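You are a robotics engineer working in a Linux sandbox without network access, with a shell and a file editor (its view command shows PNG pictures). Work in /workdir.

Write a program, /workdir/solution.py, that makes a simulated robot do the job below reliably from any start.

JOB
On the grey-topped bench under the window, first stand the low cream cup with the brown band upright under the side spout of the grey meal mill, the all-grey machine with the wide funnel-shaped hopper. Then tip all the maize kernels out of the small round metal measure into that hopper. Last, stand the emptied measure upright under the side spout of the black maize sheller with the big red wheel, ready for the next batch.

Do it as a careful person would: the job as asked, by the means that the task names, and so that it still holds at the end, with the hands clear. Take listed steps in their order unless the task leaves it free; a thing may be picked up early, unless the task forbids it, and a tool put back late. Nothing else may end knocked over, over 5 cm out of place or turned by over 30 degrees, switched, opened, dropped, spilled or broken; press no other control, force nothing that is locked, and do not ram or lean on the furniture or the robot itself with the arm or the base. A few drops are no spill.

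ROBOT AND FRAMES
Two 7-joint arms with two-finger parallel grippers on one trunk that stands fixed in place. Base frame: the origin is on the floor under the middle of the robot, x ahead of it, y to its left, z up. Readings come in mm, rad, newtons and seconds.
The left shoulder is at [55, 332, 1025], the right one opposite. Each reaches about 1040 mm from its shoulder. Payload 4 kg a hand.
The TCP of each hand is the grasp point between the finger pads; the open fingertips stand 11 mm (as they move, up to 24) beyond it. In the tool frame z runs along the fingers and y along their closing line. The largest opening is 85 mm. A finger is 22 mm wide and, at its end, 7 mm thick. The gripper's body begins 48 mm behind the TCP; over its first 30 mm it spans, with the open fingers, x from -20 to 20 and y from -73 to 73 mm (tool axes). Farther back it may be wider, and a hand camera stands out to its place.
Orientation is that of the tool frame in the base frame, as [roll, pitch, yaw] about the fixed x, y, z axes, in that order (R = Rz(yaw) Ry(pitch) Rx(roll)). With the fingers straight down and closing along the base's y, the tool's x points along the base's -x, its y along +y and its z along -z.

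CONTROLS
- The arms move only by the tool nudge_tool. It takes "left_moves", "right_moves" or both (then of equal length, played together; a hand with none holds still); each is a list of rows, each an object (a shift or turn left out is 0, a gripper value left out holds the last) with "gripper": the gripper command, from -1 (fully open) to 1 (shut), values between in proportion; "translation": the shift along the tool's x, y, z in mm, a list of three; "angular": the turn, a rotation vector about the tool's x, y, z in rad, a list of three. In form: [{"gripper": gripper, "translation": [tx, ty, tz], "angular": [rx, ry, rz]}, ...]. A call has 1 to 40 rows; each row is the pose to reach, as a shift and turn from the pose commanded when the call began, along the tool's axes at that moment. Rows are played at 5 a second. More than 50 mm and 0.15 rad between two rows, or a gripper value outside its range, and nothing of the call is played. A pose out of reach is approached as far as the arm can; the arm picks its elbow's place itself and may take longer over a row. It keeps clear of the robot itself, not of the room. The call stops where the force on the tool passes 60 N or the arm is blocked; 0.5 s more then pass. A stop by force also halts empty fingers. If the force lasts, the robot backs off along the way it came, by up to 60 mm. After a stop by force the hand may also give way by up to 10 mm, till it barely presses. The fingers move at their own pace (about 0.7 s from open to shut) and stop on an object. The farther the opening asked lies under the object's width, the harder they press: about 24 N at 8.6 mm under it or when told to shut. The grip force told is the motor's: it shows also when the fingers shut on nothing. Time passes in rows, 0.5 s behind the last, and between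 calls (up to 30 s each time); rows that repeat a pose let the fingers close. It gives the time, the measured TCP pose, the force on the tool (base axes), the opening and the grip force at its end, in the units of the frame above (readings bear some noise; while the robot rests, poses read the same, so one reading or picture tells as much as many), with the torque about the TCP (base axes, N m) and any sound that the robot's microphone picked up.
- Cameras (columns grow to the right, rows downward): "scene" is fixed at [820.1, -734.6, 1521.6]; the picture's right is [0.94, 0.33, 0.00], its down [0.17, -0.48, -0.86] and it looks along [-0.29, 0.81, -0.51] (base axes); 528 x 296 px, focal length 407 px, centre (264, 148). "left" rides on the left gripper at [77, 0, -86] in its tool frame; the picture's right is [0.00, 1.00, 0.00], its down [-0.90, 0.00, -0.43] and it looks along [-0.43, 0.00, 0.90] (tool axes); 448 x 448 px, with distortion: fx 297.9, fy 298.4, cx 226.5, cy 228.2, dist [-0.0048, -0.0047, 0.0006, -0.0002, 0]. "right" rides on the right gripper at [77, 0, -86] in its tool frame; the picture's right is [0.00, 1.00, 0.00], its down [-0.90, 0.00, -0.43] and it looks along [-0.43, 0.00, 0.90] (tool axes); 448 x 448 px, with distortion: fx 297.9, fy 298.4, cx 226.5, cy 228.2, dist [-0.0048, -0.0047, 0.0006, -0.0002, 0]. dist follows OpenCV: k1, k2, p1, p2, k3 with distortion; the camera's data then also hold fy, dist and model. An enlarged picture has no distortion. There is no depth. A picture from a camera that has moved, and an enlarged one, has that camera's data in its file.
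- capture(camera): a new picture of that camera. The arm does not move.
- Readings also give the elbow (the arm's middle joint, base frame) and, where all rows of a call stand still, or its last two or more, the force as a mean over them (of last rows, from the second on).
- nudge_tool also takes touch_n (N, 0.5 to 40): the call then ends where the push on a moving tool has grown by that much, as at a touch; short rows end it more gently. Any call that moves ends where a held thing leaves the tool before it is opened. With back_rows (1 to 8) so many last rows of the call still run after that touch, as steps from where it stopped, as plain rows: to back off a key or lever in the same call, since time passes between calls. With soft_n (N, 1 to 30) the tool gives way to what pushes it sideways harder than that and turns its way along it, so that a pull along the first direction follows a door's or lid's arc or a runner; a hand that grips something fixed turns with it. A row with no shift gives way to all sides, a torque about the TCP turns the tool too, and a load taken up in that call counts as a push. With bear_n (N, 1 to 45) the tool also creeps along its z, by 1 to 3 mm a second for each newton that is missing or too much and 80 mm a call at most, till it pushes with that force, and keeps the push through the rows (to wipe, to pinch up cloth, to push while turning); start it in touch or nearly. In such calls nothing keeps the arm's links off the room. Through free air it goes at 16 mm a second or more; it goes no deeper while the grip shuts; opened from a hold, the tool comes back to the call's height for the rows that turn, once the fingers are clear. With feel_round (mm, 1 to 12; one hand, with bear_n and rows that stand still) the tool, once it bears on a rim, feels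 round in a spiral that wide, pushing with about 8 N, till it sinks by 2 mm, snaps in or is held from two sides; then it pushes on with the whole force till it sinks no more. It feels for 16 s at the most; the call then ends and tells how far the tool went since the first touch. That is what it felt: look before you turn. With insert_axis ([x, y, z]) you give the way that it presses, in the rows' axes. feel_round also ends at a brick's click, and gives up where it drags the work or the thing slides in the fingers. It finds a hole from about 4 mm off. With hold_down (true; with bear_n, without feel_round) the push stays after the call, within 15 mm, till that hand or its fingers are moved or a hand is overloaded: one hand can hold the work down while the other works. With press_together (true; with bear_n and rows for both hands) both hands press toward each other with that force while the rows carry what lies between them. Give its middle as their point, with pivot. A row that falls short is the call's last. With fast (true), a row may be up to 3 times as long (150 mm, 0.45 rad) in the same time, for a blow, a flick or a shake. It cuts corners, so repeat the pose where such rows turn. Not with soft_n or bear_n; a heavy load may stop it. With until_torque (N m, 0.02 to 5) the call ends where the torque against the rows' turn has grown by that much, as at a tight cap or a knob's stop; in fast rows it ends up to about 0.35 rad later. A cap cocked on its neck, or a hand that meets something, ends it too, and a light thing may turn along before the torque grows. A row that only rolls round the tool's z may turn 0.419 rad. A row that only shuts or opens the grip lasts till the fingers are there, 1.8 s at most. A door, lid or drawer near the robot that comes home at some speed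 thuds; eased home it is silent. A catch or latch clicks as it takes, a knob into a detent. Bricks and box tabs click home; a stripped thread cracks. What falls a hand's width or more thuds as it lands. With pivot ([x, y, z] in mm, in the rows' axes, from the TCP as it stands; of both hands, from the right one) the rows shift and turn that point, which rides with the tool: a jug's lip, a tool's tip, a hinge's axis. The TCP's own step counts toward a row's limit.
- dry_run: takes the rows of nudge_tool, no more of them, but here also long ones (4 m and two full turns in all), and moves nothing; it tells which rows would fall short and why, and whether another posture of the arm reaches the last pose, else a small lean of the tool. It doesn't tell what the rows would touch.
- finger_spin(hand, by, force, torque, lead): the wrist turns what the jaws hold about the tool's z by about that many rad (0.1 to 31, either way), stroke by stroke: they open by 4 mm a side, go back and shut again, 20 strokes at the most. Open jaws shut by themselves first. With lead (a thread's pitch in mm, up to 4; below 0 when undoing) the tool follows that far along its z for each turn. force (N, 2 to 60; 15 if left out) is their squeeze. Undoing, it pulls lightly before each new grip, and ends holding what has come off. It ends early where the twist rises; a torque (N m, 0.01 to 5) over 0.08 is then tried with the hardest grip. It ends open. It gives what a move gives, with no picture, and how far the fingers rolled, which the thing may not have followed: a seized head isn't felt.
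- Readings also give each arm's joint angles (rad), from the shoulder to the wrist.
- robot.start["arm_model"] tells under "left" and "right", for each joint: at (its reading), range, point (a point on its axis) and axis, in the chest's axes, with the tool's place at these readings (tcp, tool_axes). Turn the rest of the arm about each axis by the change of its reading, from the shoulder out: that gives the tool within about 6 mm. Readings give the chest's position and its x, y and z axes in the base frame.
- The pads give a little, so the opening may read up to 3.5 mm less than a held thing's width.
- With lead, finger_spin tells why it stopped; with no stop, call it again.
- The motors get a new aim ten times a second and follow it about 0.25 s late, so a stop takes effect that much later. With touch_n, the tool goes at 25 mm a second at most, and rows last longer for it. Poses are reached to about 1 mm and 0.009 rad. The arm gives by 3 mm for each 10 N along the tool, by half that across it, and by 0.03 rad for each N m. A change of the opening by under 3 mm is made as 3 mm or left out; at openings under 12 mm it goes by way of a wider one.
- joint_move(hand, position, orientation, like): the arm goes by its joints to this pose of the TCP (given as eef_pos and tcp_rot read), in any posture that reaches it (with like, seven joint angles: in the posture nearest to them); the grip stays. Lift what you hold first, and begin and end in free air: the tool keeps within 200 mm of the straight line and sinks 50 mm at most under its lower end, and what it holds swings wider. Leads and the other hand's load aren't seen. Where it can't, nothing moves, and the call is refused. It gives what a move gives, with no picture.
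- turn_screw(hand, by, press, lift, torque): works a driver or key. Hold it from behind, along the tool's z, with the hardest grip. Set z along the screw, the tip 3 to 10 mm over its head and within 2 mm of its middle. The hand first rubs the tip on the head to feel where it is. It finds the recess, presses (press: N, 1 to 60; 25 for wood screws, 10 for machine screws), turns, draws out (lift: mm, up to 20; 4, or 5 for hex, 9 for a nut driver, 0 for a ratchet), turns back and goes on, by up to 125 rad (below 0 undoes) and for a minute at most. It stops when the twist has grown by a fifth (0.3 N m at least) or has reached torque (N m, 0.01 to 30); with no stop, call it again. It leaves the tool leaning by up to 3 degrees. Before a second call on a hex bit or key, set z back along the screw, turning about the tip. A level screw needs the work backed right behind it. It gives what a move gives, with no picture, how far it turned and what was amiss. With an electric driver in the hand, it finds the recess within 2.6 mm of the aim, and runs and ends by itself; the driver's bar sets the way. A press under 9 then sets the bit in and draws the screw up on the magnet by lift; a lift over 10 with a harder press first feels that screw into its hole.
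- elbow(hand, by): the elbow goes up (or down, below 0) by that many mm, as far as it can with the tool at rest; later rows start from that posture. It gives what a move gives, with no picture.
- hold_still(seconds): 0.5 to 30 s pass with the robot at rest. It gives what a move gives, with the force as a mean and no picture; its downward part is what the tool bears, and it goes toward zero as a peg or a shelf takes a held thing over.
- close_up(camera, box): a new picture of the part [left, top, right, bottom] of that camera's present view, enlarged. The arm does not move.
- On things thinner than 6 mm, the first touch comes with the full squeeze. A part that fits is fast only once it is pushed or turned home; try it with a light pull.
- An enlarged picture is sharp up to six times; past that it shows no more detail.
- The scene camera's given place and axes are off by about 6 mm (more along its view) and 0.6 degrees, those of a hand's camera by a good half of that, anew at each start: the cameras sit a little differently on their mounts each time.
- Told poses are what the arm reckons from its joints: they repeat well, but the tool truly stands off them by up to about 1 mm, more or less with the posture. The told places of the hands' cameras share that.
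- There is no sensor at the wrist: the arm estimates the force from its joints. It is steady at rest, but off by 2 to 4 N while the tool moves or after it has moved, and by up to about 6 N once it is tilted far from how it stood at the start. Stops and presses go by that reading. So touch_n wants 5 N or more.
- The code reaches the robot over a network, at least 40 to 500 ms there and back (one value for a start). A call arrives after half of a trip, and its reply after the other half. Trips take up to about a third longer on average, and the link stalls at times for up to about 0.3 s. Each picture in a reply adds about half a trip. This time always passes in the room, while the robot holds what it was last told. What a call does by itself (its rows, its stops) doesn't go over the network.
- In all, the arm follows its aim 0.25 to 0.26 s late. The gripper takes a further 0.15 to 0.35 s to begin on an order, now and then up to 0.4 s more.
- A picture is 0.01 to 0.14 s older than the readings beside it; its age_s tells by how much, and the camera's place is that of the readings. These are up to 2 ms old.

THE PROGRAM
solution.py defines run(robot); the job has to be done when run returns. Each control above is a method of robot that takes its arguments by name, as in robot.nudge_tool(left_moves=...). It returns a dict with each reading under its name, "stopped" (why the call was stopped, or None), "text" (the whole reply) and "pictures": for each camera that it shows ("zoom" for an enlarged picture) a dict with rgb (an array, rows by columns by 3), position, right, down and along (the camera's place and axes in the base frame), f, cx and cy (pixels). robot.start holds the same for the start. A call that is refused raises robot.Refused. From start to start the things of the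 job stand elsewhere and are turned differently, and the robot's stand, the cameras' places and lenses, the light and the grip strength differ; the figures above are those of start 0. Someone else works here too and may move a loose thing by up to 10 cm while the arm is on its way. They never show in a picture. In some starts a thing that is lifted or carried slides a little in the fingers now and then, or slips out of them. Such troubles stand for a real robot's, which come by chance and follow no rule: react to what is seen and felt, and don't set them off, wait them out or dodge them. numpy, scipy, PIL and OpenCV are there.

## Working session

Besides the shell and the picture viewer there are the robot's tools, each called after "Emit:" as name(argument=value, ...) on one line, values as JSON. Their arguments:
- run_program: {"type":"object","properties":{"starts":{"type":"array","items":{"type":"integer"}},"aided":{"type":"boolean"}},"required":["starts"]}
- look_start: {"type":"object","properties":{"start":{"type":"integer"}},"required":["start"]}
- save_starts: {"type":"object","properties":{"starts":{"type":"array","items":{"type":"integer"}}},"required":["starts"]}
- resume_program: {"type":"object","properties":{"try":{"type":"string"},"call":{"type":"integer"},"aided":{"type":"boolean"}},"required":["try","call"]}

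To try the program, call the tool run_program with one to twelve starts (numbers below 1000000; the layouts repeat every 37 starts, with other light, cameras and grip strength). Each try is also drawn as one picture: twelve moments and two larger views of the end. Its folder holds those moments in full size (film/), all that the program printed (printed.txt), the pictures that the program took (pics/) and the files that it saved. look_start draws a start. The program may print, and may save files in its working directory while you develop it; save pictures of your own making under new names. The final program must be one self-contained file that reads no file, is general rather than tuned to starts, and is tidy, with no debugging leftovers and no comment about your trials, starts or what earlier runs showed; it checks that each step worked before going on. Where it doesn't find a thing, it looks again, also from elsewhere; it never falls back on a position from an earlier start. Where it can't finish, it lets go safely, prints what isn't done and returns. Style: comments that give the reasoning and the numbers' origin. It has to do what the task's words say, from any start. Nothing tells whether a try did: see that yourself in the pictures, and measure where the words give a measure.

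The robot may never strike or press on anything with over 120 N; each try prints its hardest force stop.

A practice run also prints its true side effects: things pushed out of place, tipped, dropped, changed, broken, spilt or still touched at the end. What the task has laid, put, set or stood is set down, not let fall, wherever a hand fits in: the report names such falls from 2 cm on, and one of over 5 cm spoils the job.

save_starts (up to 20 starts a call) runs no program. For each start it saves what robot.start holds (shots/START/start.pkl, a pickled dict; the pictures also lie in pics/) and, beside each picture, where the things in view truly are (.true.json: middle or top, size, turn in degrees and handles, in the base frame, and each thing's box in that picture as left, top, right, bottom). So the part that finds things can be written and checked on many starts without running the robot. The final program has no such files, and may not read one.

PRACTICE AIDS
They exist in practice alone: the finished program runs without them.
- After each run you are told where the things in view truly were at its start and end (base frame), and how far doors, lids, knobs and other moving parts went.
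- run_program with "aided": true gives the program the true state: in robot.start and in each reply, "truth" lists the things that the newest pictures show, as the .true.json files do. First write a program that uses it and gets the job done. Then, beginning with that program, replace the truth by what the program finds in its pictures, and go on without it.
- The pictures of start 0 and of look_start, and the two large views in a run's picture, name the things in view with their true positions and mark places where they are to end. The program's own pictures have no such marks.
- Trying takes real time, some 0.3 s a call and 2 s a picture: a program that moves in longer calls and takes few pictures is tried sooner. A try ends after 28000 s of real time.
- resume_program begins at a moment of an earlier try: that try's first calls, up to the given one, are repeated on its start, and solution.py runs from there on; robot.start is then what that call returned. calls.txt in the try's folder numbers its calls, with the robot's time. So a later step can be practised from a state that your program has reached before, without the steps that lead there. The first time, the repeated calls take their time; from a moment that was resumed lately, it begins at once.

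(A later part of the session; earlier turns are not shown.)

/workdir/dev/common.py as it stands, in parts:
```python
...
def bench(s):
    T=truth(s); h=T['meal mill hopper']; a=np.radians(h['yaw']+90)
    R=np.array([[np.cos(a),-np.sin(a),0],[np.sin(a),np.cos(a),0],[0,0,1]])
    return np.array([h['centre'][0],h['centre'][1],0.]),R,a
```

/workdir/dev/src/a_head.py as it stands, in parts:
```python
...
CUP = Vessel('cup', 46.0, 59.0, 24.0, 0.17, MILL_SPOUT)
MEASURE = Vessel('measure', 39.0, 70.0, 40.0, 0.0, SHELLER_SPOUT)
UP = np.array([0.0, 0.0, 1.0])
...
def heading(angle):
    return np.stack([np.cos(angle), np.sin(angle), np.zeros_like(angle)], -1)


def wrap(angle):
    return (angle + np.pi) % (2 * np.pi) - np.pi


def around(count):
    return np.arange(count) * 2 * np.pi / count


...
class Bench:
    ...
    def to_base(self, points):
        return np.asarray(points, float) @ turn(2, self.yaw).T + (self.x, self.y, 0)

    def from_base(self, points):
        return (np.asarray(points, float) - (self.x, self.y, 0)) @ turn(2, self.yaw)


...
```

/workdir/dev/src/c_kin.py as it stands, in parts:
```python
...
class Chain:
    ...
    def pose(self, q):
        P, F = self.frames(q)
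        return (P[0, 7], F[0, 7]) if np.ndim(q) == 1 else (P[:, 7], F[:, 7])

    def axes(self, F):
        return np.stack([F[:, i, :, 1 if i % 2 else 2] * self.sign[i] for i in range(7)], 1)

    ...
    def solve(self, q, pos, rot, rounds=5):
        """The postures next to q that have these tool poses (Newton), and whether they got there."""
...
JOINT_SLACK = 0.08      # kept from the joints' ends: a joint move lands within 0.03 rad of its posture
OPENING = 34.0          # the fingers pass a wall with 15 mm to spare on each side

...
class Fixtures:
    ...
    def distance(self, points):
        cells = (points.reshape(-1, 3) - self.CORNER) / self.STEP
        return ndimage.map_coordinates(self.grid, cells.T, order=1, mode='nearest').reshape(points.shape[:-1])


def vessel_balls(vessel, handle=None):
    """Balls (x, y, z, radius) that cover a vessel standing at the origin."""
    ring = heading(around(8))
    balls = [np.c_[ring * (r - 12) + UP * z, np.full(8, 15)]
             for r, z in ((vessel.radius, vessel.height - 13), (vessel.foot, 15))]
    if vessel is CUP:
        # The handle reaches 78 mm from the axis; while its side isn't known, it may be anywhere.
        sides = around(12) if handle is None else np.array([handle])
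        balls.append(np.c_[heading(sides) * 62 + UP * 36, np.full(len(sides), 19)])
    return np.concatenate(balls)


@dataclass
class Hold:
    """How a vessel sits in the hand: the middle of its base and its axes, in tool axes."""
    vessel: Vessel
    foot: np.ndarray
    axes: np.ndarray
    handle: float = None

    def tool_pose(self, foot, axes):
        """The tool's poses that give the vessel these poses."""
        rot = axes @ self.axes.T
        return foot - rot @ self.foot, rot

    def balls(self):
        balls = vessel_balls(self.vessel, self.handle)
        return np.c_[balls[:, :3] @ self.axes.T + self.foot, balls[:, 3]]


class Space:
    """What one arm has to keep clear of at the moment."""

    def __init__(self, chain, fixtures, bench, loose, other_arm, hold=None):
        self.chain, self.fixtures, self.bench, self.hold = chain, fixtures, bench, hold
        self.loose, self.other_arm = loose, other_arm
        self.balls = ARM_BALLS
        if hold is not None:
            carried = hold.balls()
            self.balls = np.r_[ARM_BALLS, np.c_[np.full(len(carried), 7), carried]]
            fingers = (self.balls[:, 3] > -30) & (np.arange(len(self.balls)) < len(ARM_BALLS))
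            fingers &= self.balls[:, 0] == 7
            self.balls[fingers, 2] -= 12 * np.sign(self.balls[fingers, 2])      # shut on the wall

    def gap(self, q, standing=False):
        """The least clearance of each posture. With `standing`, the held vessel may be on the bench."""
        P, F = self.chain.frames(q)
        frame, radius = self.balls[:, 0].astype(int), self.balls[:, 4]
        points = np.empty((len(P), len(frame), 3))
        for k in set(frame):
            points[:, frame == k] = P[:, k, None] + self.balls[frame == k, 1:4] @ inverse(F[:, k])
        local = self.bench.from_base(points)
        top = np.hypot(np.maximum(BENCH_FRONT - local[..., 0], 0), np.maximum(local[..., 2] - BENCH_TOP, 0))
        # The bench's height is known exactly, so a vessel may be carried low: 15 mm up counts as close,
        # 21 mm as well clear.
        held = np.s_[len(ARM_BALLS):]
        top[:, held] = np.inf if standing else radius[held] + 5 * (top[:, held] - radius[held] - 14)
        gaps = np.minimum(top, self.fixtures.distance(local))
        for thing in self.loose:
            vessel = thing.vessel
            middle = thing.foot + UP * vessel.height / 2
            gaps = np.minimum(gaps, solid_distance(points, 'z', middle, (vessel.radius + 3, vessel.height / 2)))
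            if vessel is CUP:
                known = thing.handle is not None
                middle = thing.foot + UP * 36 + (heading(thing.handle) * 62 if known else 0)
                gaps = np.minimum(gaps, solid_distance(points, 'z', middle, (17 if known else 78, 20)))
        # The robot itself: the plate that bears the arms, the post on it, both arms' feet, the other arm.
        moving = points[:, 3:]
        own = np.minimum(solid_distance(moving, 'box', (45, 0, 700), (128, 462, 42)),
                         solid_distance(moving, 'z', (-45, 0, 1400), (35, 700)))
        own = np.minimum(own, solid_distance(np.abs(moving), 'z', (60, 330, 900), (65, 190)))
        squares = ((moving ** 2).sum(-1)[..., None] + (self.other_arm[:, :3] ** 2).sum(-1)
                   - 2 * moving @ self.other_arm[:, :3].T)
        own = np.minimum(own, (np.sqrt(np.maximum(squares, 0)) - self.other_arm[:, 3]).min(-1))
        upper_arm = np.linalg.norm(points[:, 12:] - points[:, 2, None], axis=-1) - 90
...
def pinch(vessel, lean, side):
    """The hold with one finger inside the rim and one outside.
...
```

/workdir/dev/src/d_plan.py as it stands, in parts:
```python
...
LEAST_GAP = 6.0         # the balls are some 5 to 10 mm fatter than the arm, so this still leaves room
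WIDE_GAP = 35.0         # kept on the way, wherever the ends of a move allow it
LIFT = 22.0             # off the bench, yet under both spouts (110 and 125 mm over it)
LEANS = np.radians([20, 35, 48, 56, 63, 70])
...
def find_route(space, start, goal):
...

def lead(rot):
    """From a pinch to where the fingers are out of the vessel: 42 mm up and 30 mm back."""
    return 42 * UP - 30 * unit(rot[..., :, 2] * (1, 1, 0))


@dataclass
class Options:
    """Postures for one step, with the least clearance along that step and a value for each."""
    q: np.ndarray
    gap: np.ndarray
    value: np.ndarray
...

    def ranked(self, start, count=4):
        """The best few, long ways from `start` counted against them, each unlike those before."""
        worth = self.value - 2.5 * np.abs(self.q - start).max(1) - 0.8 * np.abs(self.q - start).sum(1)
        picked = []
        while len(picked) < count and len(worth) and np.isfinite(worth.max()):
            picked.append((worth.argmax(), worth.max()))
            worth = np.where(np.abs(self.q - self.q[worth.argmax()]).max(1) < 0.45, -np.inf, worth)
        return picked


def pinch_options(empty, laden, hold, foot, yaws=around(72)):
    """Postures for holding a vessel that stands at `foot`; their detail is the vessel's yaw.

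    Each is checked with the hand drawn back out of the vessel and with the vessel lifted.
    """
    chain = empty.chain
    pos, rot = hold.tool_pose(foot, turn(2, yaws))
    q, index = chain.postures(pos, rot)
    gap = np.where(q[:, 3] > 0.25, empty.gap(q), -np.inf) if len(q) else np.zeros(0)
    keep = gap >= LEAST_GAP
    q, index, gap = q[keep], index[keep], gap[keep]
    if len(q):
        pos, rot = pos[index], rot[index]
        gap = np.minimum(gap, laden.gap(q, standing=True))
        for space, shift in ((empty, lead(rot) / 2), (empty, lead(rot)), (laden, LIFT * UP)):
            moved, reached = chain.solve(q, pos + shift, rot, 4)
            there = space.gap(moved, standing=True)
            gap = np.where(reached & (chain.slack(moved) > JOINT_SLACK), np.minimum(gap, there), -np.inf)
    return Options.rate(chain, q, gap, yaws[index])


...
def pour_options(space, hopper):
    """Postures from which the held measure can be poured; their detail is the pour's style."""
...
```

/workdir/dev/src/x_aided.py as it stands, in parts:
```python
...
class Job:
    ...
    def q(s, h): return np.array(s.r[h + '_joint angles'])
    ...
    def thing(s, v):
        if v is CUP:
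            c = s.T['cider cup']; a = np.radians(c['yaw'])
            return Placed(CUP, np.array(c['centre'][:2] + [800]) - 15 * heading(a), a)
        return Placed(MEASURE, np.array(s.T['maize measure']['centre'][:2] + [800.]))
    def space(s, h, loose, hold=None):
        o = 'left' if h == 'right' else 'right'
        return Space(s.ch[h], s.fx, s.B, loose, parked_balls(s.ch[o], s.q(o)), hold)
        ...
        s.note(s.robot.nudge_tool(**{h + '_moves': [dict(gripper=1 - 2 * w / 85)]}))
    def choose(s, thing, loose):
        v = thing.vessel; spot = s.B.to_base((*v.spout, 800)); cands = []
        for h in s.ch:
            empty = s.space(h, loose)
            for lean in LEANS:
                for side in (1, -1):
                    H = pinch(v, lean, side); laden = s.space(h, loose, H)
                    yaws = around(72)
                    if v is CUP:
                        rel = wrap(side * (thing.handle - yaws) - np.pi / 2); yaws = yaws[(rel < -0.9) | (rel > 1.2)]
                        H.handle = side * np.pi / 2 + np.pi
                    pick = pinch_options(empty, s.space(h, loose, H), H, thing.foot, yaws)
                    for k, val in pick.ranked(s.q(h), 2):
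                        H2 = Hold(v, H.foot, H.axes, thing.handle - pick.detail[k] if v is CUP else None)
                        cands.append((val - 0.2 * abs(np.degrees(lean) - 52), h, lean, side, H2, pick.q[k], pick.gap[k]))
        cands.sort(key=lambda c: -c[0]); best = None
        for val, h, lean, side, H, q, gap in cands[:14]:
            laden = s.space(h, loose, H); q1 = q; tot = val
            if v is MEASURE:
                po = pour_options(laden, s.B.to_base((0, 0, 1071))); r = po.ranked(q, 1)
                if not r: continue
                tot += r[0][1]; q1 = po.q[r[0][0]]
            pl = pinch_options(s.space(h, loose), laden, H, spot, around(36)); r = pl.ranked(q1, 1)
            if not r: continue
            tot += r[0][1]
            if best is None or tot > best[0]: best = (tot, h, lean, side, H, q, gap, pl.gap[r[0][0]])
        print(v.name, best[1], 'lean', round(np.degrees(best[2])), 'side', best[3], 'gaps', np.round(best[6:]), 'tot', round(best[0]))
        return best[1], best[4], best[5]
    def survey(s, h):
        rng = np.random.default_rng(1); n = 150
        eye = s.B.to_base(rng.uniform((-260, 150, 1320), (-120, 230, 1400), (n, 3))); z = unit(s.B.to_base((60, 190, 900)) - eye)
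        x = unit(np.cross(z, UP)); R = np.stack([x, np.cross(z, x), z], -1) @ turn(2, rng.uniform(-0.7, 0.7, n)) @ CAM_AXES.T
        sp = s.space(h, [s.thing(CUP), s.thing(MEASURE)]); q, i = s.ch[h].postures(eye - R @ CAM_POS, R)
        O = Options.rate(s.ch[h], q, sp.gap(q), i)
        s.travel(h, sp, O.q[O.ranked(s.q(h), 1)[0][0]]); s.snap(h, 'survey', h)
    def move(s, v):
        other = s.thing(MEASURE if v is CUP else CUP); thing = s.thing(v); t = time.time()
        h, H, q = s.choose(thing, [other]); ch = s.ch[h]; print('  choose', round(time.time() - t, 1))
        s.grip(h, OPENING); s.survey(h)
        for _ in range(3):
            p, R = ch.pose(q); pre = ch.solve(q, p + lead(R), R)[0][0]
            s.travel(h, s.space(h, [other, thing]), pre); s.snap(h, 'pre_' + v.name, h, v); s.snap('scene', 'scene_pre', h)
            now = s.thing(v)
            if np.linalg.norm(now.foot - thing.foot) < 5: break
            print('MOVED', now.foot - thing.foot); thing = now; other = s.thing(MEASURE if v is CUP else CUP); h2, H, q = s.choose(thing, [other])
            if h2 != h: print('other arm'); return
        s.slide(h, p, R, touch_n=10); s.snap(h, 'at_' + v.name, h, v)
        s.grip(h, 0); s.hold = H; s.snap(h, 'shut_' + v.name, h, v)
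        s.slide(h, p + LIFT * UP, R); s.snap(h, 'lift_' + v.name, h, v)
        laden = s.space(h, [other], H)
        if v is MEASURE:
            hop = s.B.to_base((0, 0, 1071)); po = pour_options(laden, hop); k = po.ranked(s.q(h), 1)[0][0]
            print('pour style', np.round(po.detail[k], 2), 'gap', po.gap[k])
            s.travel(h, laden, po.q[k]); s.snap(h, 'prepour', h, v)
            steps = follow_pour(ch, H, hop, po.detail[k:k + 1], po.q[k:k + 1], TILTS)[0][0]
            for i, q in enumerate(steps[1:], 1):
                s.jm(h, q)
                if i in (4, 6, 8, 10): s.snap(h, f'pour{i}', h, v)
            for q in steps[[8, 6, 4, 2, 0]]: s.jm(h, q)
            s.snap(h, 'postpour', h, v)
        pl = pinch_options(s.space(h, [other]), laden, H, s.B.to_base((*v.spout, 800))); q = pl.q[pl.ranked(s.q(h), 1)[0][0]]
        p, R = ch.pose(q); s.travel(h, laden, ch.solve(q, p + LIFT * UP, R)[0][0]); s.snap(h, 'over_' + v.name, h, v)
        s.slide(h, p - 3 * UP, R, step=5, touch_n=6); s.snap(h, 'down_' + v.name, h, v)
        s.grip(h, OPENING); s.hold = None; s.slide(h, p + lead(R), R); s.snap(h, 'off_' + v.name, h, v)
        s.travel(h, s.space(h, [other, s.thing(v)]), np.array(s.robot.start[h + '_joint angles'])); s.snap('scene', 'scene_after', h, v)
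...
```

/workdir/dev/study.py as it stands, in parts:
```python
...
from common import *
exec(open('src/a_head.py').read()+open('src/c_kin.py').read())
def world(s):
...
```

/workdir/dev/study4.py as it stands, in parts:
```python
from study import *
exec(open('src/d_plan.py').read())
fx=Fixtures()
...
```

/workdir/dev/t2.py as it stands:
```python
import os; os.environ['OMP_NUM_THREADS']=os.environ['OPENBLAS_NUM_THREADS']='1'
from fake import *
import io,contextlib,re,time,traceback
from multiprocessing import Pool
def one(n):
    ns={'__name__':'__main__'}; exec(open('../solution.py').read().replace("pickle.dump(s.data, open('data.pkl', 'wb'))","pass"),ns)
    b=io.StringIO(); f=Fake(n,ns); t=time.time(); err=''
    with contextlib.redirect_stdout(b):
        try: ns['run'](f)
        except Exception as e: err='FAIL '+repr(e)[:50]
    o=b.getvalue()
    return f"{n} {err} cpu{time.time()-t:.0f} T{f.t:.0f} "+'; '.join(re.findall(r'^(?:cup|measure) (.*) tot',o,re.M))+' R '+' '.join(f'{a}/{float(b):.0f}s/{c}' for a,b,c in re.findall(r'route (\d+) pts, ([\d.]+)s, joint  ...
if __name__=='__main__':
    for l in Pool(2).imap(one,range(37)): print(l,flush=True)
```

```bash
cd /workdir/dev; python3 - <<'E'
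s=open('src/c_kin.py').read()
a=s.index("    if vessel is CUP:\n        # The handle reaches");b=s.index("    return np.concatenate(balls)")
s=s[:a]+'''    if handle is not None:
        balls.append([(*handle_middle(handle), HANDLE_RADIUS)])
'''+s[b:]
s=s.replace('''def vessel_balls(''','''def handle_middle(handle):
    """The cup's handle is a loop under the rim that reaches 78 mm from the axis."""
    return heading(handle) * 62 + UP * 36


def vessel_balls(''')
s=s.replace("OPENING = 34.0 ","HANDLE_RADIUS = 18.0\nOPENING = 34.0 ")
a=s.index("            if vessel is CUP:\n                known");b=s.index("        # The robot itself")
s=s[:a]+'''            if thing.handle is not None:
                middle = thing.foot + handle_middle(thing.handle)
                gaps = np.minimum(gaps, np.linalg.norm(points - middle, axis=-1) - HANDLE_RADIUS)
'''+s[b:]
s=s.replace("radius[held] - 14)","radius[held] - 10)").replace("15 mm up counts as close,\n        # 21 mm as well clear.","11 mm up counts as close,\n        # 17 mm as well clear.")
open('src/c_kin.py','w').write(s)
s=open('src/d_plan.py').read()
s=s.replace("LIFT = 22.0 ","LIFT = 18.0 ")
a=s.index('def lead(');b=s.index('@dataclass\nclass Options')
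s=s[:a]+'''def lead(rot):
    """From a pinch to where the fingers are out of the vessel: back along them, and a little steeper.

    It rises by 38 mm, 14 more than the fingers reach in.
    """
    back = 0.2 * UP - rot[..., :, 2]
    return back * 38 / back[..., 2:]


'''+s[b:]
a=s.index('    def ranked(');b=s.index('def pinch_options')
s=s[:a]+'''    def ranked(self, start, count=3):
        """Indices of the best few, a long way from `start` counted against each."""
        return unlike(self.value - effort(start, self.q), self.q, count)


def effort(a, b):
    """What a move between postures costs, in mm of clearance."""
    change = np.abs(a - b)
    return 2.5 * change.max(-1) + 0.8 * change.sum(-1)


def unlike(worth, q, count):
    """Indices of the postures of most worth, each well apart from those before it."""
    picked = []
    while len(picked) < count and np.isfinite(worth).any():
        picked.append(worth.argmax())
        worth = np.where(np.abs(q - q[worth.argmax()]).max(1) < 0.45, -np.inf, worth)
    return picked


'''+s[b:]
s+='''
@dataclass
class Plan:
    hand: str
    hold: Hold
    pick: np.ndarray
    stops: list         # the postures to which the vessel is then carried
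    gap: float
    value: float


def plans_for(hand, start, space_with, thing, goal, hopper=None):
    """Ways for one arm to take `thing`, pour it out (if a hopper is given) and stand it at `goal`."""
    empty, plans = space_with(None), []
    for lean in LEANS:
        for side in (1, -1):
            hold = pinch(thing.vessel, lean, side)
            laden = space_with(hold)
            yaws = around(72)
            if thing.handle is not None:
                # The outer finger and the hand behind it need this arc of the rim free of the handle.
                from_pinch = wrap(side * (thing.handle - yaws) - np.pi / 2)
                yaws = yaws[(from_pinch < -0.9) | (from_pinch > 1.2)]
            picks = pinch_options(empty, laden, hold, thing.foot, yaws)
            places = pinch_options(empty, laden, hold, goal) if len(picks.q) else picks
            if not len(places.q):
                continue
            if hopper is None:
                stops = places
                worth = places.value - effort(picks.q[:, None], places.q)
                if thing.handle is not None:
                    handles = goal + handle_middle(thing.handle - picks.detail[:, None] + places.detail)
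                    room = empty.fixtures.distance(empty.bench.from_base(handles)) - HANDLE_RADIUS
                    worth = np.where(room < LEAST_GAP + 3, -np.inf, worth + np.minimum(room - 18, 0))
            else:
                stops = pour_options(laden, hopper)
                if not len(stops.q):
                    continue
                onward = places.value - effort(stops.q[:, None], places.q)
                worth = stops.value + onward.max(1) - effort(picks.q[:, None], stops.q)
            # Around 50 degrees the pads lie deep on the wall and the hand is still clear of the spouts.
            total = picks.value - effort(start, picks.q) / 2 + worth.max(1) - 12 * abs(lean - 0.9)
            for i in unlike(total, picks.q, 2):
                j = worth[i].argmax()
                k = j if hopper is None else onward[j].argmax()
                handle = None if thing.handle is None else thing.handle - picks.detail[i]
                stages = ([] if hopper is None else [stops.q[j]]) + [shifted(empty.chain, places.q[k], LIFT * UP)]
                plans.append(Plan(hand, Hold(hold.vessel, hold.foot, hold.axes, handle), picks.q[i], stages,
                                  min(picks.gap[i], stops.gap[j], places.gap[k]), total[i]))
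    return plans


def shifted(chain, q, shift):
    """The posture next to q with the tool moved by `shift`."""
    pos, rot = chain.pose(q)
    return chain.solve(q, pos + shift, rot)[0][0]

'''
open('src/d_plan.py','w').write(s)
s=open('src/x_aided.py').read()
a=s.index('    def choose(');b=s.index('    def survey(')
s=s[:a]+'''    def choose(s, thing, loose, goal=None):
        v = thing.vessel; pour = v is MEASURE and goal is None
        if goal is None: goal = s.B.to_base((*v.spout, 800))
        P = [p for h in s.ch for p in plans_for(h, s.q(h), lambda H: s.space(h, loose, H), thing, goal, s.B.to_base((0, 0, 1071)) if pour else None)]
        for p in sorted(P, key=lambda p: -p.value)[:6]:
            qs = [shifted(s.ch[p.hand], p.pick, LIFT * UP)] + p.stops
            if all(find_route(s.space(p.hand, loose, p.hold), a, b) for a, b in zip(qs, qs[1:])):
                print(v.name, p.hand, 'lean', round(np.degrees(np.arccos(-p.hold.axes[2, 2]))), 'side', np.sign(p.hold.foot[1]), 'gap', round(p.gap), 'tot', round(p.value))
                return p.hand, p.hold, p.pick
            print(v.name, 'noroute tot')
'''+s[b:]
s=s.replace("1)[0][0]]","1)[0]]").replace("po.ranked(s.q(h), 1)[0][0]","po.ranked(s.q(h), 1)[0]")
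open('src/x_aided.py','w').write(s)
E
cat src/a_head.py src/c_kin.py src/d_plan.py src/x_aided.py > ../solution.py; python3 t2.py | cut -c1-190
```

```text
0 FAIL TypeError('cannot unpack non-iterable NoneType obj cpu6 T60 left lean 57 side 1.0 gap 14 R 2/0s/1.3 3/0s/1.6 7/1s/2.9 6/0s/3.5
1 FAIL TypeError('cannot unpack non-iterable NoneType obj cpu8 T57 left lean 49 side -1.0 gap 8 R 3/0s/1.4 4/0s/2.1 7/2s/2.8 4/0s/2.0
2  cpu15 T146 left lean 63 side -1.0 gap 16; left lean 56 side -1.0 gap 14 R 2/0s/1.0 4/0s/1.9 4/1s/1.7 7/1s/3.4 2/0s/1.0 4/0s/2.2 3/0s/1.0 5/1s/1.0 7/0s/3.4 2/0s/1.0
3  cpu11 T156 right lean 57 side -1.0 gap 13; right lean 63 side -1.0 gap 14 R 4/0s/2.4 4/0s/2.1 5/1s/2.1 2/0s/1.2 4/0s/2.4 4/0s/2.2 2/0s/0.7 5/0s/1.0 3/0s/1.5 4/0s/2.4
4  cpu10 T154 right lean 57 side 1.0 gap 14; right lean 63 side -1.0 gap 14 R 4/0s/2.4 3/0s/2.0 4/0s/1.8 3/0s/1.4 4/0s/2.4 4/0s/2.2 2/0s/0.7 5/0s/1.0 3/0s/1.5 4/0s/2.4
5  cpu13 T145 left lean 63 side -1.0 gap 16; right lean 70 side -1.0 gap 16 R 2/0s/1.4 3/0s/1.3 6/2s/2.2 6/0s/3.3 3/0s/1.8 3/0s/1.6 5/0s/1.4 4/1s/1.4 4/0s/2.6 3/0s/1.8
6  cpu15 T154 right lean 63 side -1.0 gap 15; right lean 63 side -1.0 gap 14 R 3/0s/1.8 4/0s/2.1 8/3s/3.1 6/0s/3.6 3/0s/1.8 4/0s/2.3 2/0s/0.8 4/0s/0.9 3/0s/1.1 3/0s/1.8
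7 FAIL TypeError('cannot unpack non-iterable NoneType obj cpu2 T0  R 
8  cpu11 T155 left lean 70 side -1.0 gap 15; left lean 70 side -1.0 gap 16 R 2/0s/1.3 4/0s/2.2 6/2s/2.6 5/0s/3.3 2/0s/1.3 4/0s/2.2 4/0s/1.5 5/0s/1.2 6/0s/3.5 2/0s/1.3
9  cpu13 T151 left lean 63 side -1.0 gap 16; left lean 56 side -1.0 gap 14 R 2/0s/1.3 4/0s/2.0 6/2s/1.9 5/0s/3.2 2/0s/1.3 3/0s/1.6 3/0s/1.0 4/0s/1.4 8/0s/4.4 2/0s/1.3
10  cpu14 T168 right lean 63 side -1.0 gap 16; left lean 56 side -1.0 gap 14 R 3/0s/1.8 6/0s/3.2 5/2s/2.7 5/0s/3.1 3/0s/1.6 5/0s/2.4 3/0s/1.5 6/1s/1.2 7/1s/4.5 3/0s/1.6
11  cpu7 T131 right lean 63 side -1.0 gap 16; right lean 56 side -1.0 gap 14 R 2/0s/1.0 4/0s/2.3 3/0s/0.7 5/0s/2.9 2/0s/1.0 3/0s/1.3 3/0s/1.5 4/0s/1.3 5/0s/2.4 2/0s/1.0
12  cpu12 T135 left lean 57 side -1.0 gap 13; left lean 56 side -1.0 gap 14 R 2/0s/1.3 3/0s/1.1 6/2s/2.4 4/0s/1.5 2/0s/1.3 4/0s/2.1 3/0s/0.7 5/0s/1.4 5/0s/2.6 2/0s/1.3
13  cpu10 T137 left lean 63 side -1.0 gap 14; left lean 56 side -1.0 gap 13 R 2/0s/0.8 4/0s/1.9 5/1s/1.9 6/1s/3.1 2/0s/0.8 3/0s/1.9 4/0s/1.7 4/0s/1.6 3/0s/1.2 2/0s/0.8
14  cpu8 T137 right lean 63 side -1.0 gap 16; right lean 56 side -1.0 gap 14 R 2/0s/1.0 4/0s/2.5 2/0s/0.6 5/0s/3.2 2/0s/1.0 3/0s/1.9 3/0s/1.1 5/0s/1.4 5/0s/3.2 2/0s/1.0
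15  cpu8 T145 right lean 63 side -1.0 gap 16; right lean 63 side -1.0 gap 14 R 2/0s/0.9 4/0s/2.4 2/0s/0.5 5/0s/2.9 2/0s/0.9 5/0s/3.3 3/0s/0.7 3/0s/0.9 7/0s/4.3 2/0s/0.9
16 FAIL TypeError('cannot unpack non-iterable NoneType obj cpu6 T62 right lean 63 side -1.0 gap 16 R 4/0s/2.3 3/0s/1.9 7/1s/2.7 5/0s/2.9
17  cpu15 T154 left lean 63 side -1.0 gap 15; left lean 56 side -1.0 gap 14 R 3/0s/1.6 4/0s/2.3 6/1s/2.2 6/0s/3.1 3/0s/1.6 3/0s/1.6 3/0s/0.9 5/1s/1.2 6/0s/3.9 3/0s/1.6
18  cpu10 T135 right lean 57 side 1.0 gap 14; right lean 63 side -1.0 gap 14 R 3/0s/2.0 4/0s/2.2 4/0s/0.8 3/0s/1.3 3/0s/2.0 4/0s/2.3 2/0s/0.8 3/0s/0.9 3/0s/1.2 3/0s/2.0
19  cpu9 T131 right lean 57 side -1.0 gap 15; right lean 63 side -1.0 gap 14 R 3/0s/1.8 4/0s/2.2 3/0s/0.5 4/0s/1.1 3/0s/1.8 4/0s/2.3 2/0s/0.8 3/0s/0.9 3/0s/1.1 3/0s/1.8
20 FAIL TypeError('cannot unpack non-iterable NoneType obj cpu2 T0  R 
21  cpu23 T130 left lean 63 side 1.0 gap 15; left lean 48 side -1.0 gap 10 R 2/0s/1.1 4/0s/1.2 7/6s/1.7 4/2s/1.6 2/0s/1.1 3/0s/1.5 3/0s/1.7 5/1s/1.2 4/0s/2.1 2/0s/1.1
22  cpu9 T175 left lean 57 side 1.0 gap 15; left lean 56 side -1.0 gap 13 R 3/0s/2.0 4/0s/2.4 5/1s/1.9 6/0s/3.0 3/0s/2.0 6/0s/3.6 3/0s/0.9 5/0s/1.1 8/0s/5.1 3/0s/2.0
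23  cpu16 T147 right lean 70 side -1.0 gap 7; right lean 70 side -1.0 gap 16 R 3/0s/1.6 5/0s/2.9 5/4s/2.0 4/0s/1.9 3/0s/1.6 3/0s/1.5 3/0s/1.3 5/1s/1.6 5/0s/3.1 3/0s/1.6
24 FAIL TypeError('cannot unpack non-iterable NoneType obj cpu2 T0  R 
25  cpu14 T182 left lean 57 side 1.0 gap 14; left lean 56 side -1.0 gap 11 R 4/0s/2.2 3/0s/2.0 6/2s/3.3 6/0s/3.7 4/0s/2.2 5/0s/3.0 3/0s/0.9 4/0s/1.3 8/1s/5.1 4/0s/2.2
26  cpu13 T165 left lean 63 side -1.0 gap 16; left lean 56 side -1.0 gap 14 R 2/0s/1.4 6/0s/3.8 7/2s/2.7 6/1s/3.4 2/0s/1.4 4/0s/2.3 3/0s/1.3 5/1s/1.3 6/0s/4.0 2/0s/1.4
27  cpu9 T147 right lean 49 side -1.0 gap 9; right lean 70 side -1.0 gap 15 R 2/0s/0.7 4/0s/2.2 4/0s/1.6 6/0s/3.8 2/0s/0.7 5/0s/3.4 3/0s/0.7 4/0s/1.0 6/0s/3.9 2/0s/0.7
28  cpu9 T165 left lean 57 side 1.0 gap 14; left lean 48 side -1.0 gap 11 R 3/0s/2.0 3/0s/1.8 6/1s/2.9 5/0s/2.9 3/0s/2.0 3/0s/2.1 3/0s/1.6 4/0s/2.0 7/0s/4.8 3/0s/2.0
29  cpu22 T159 left lean 49 side -1.0 gap 6; left lean 70 side -1.0 gap 16 R 2/0s/1.0 5/0s/3.0 6/4s/1.7 7/1s/3.5 2/0s/1.0 7/0s/3.3 4/0s/1.1 4/1s/1.2 7/1s/3.5 2/0s/1.0
30  cpu8 T159 left lean 49 side 1.0 gap 8; left lean 56 side -1.0 gap 13 R 3/0s/2.0 3/0s/1.5 2/0s/0.7 4/0s/2.2 3/0s/2.0 5/0s/2.9 3/0s/1.1 4/0s/1.1 8/0s/5.1 3/0s/2.0
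31  cpu12 T151 left lean 63 side -1.0 gap 16; left lean 70 side -1.0 gap 16 R 2/0s/1.4 4/0s/2.5 6/1s/2.8 4/0s/2.7 2/0s/1.4 3/0s/2.0 3/0s/1.2 5/0s/1.3 6/0s/3.3 2/0s/1.4
32  cpu19 T162 left lean 57 side -1.0 gap 13; left lean 56 side -1.0 gap 14 R 3/0s/1.4 3/0s/2.0 7/4s/2.7 4/0s/2.6 3/0s/1.4 4/0s/2.3 5/0s/1.6 4/0s/1.4 7/0s/4.6 3/0s/1.4
33  cpu13 T141 left lean 57 side 1.0 gap 14; left lean 56 side -1.0 gap 14 R 1/0s/0.6 4/0s/2.1 10/2s/3.6 7/0s/3.6 1/0s/0.6 2/0s/1.3 3/0s/0.8 5/0s/1.6 4/0s/1.6 1/0s/0.6
34  cpu9 T184 left lean 63 side -1.0 gap 9; left lean 56 side -1.0 gap 13 R 3/0s/2.1 5/0s/2.9 7/1s/2.6 9/0s/5.0 3/0s/2.1 5/0s/2.8 2/0s/1.0 4/0s/1.2 7/0s/4.8 3/0s/2.1
35  cpu9 T167 right lean 63 side 1.0 gap 15; left lean 56 side -1.0 gap 14 R 3/0s/2.0 5/0s/2.7 9/1s/3.5 5/0s/2.6 2/0s/1.3 4/0s/2.7 2/0s/1.0 4/0s/1.4 8/0s/4.5 2/0s/1.3
36  cpu9 T124 left lean 57 side 1.0 gap 14; left lean 48 side -1.0 gap 11 R 1/0s/0.6 3/0s/2.0 6/1s/2.7 5/0s/2.1 1/0s/0.6 2/0s/1.3 3/0s/1.0 4/0s/1.7 3/0s/1.2 1/0s/0.6
```

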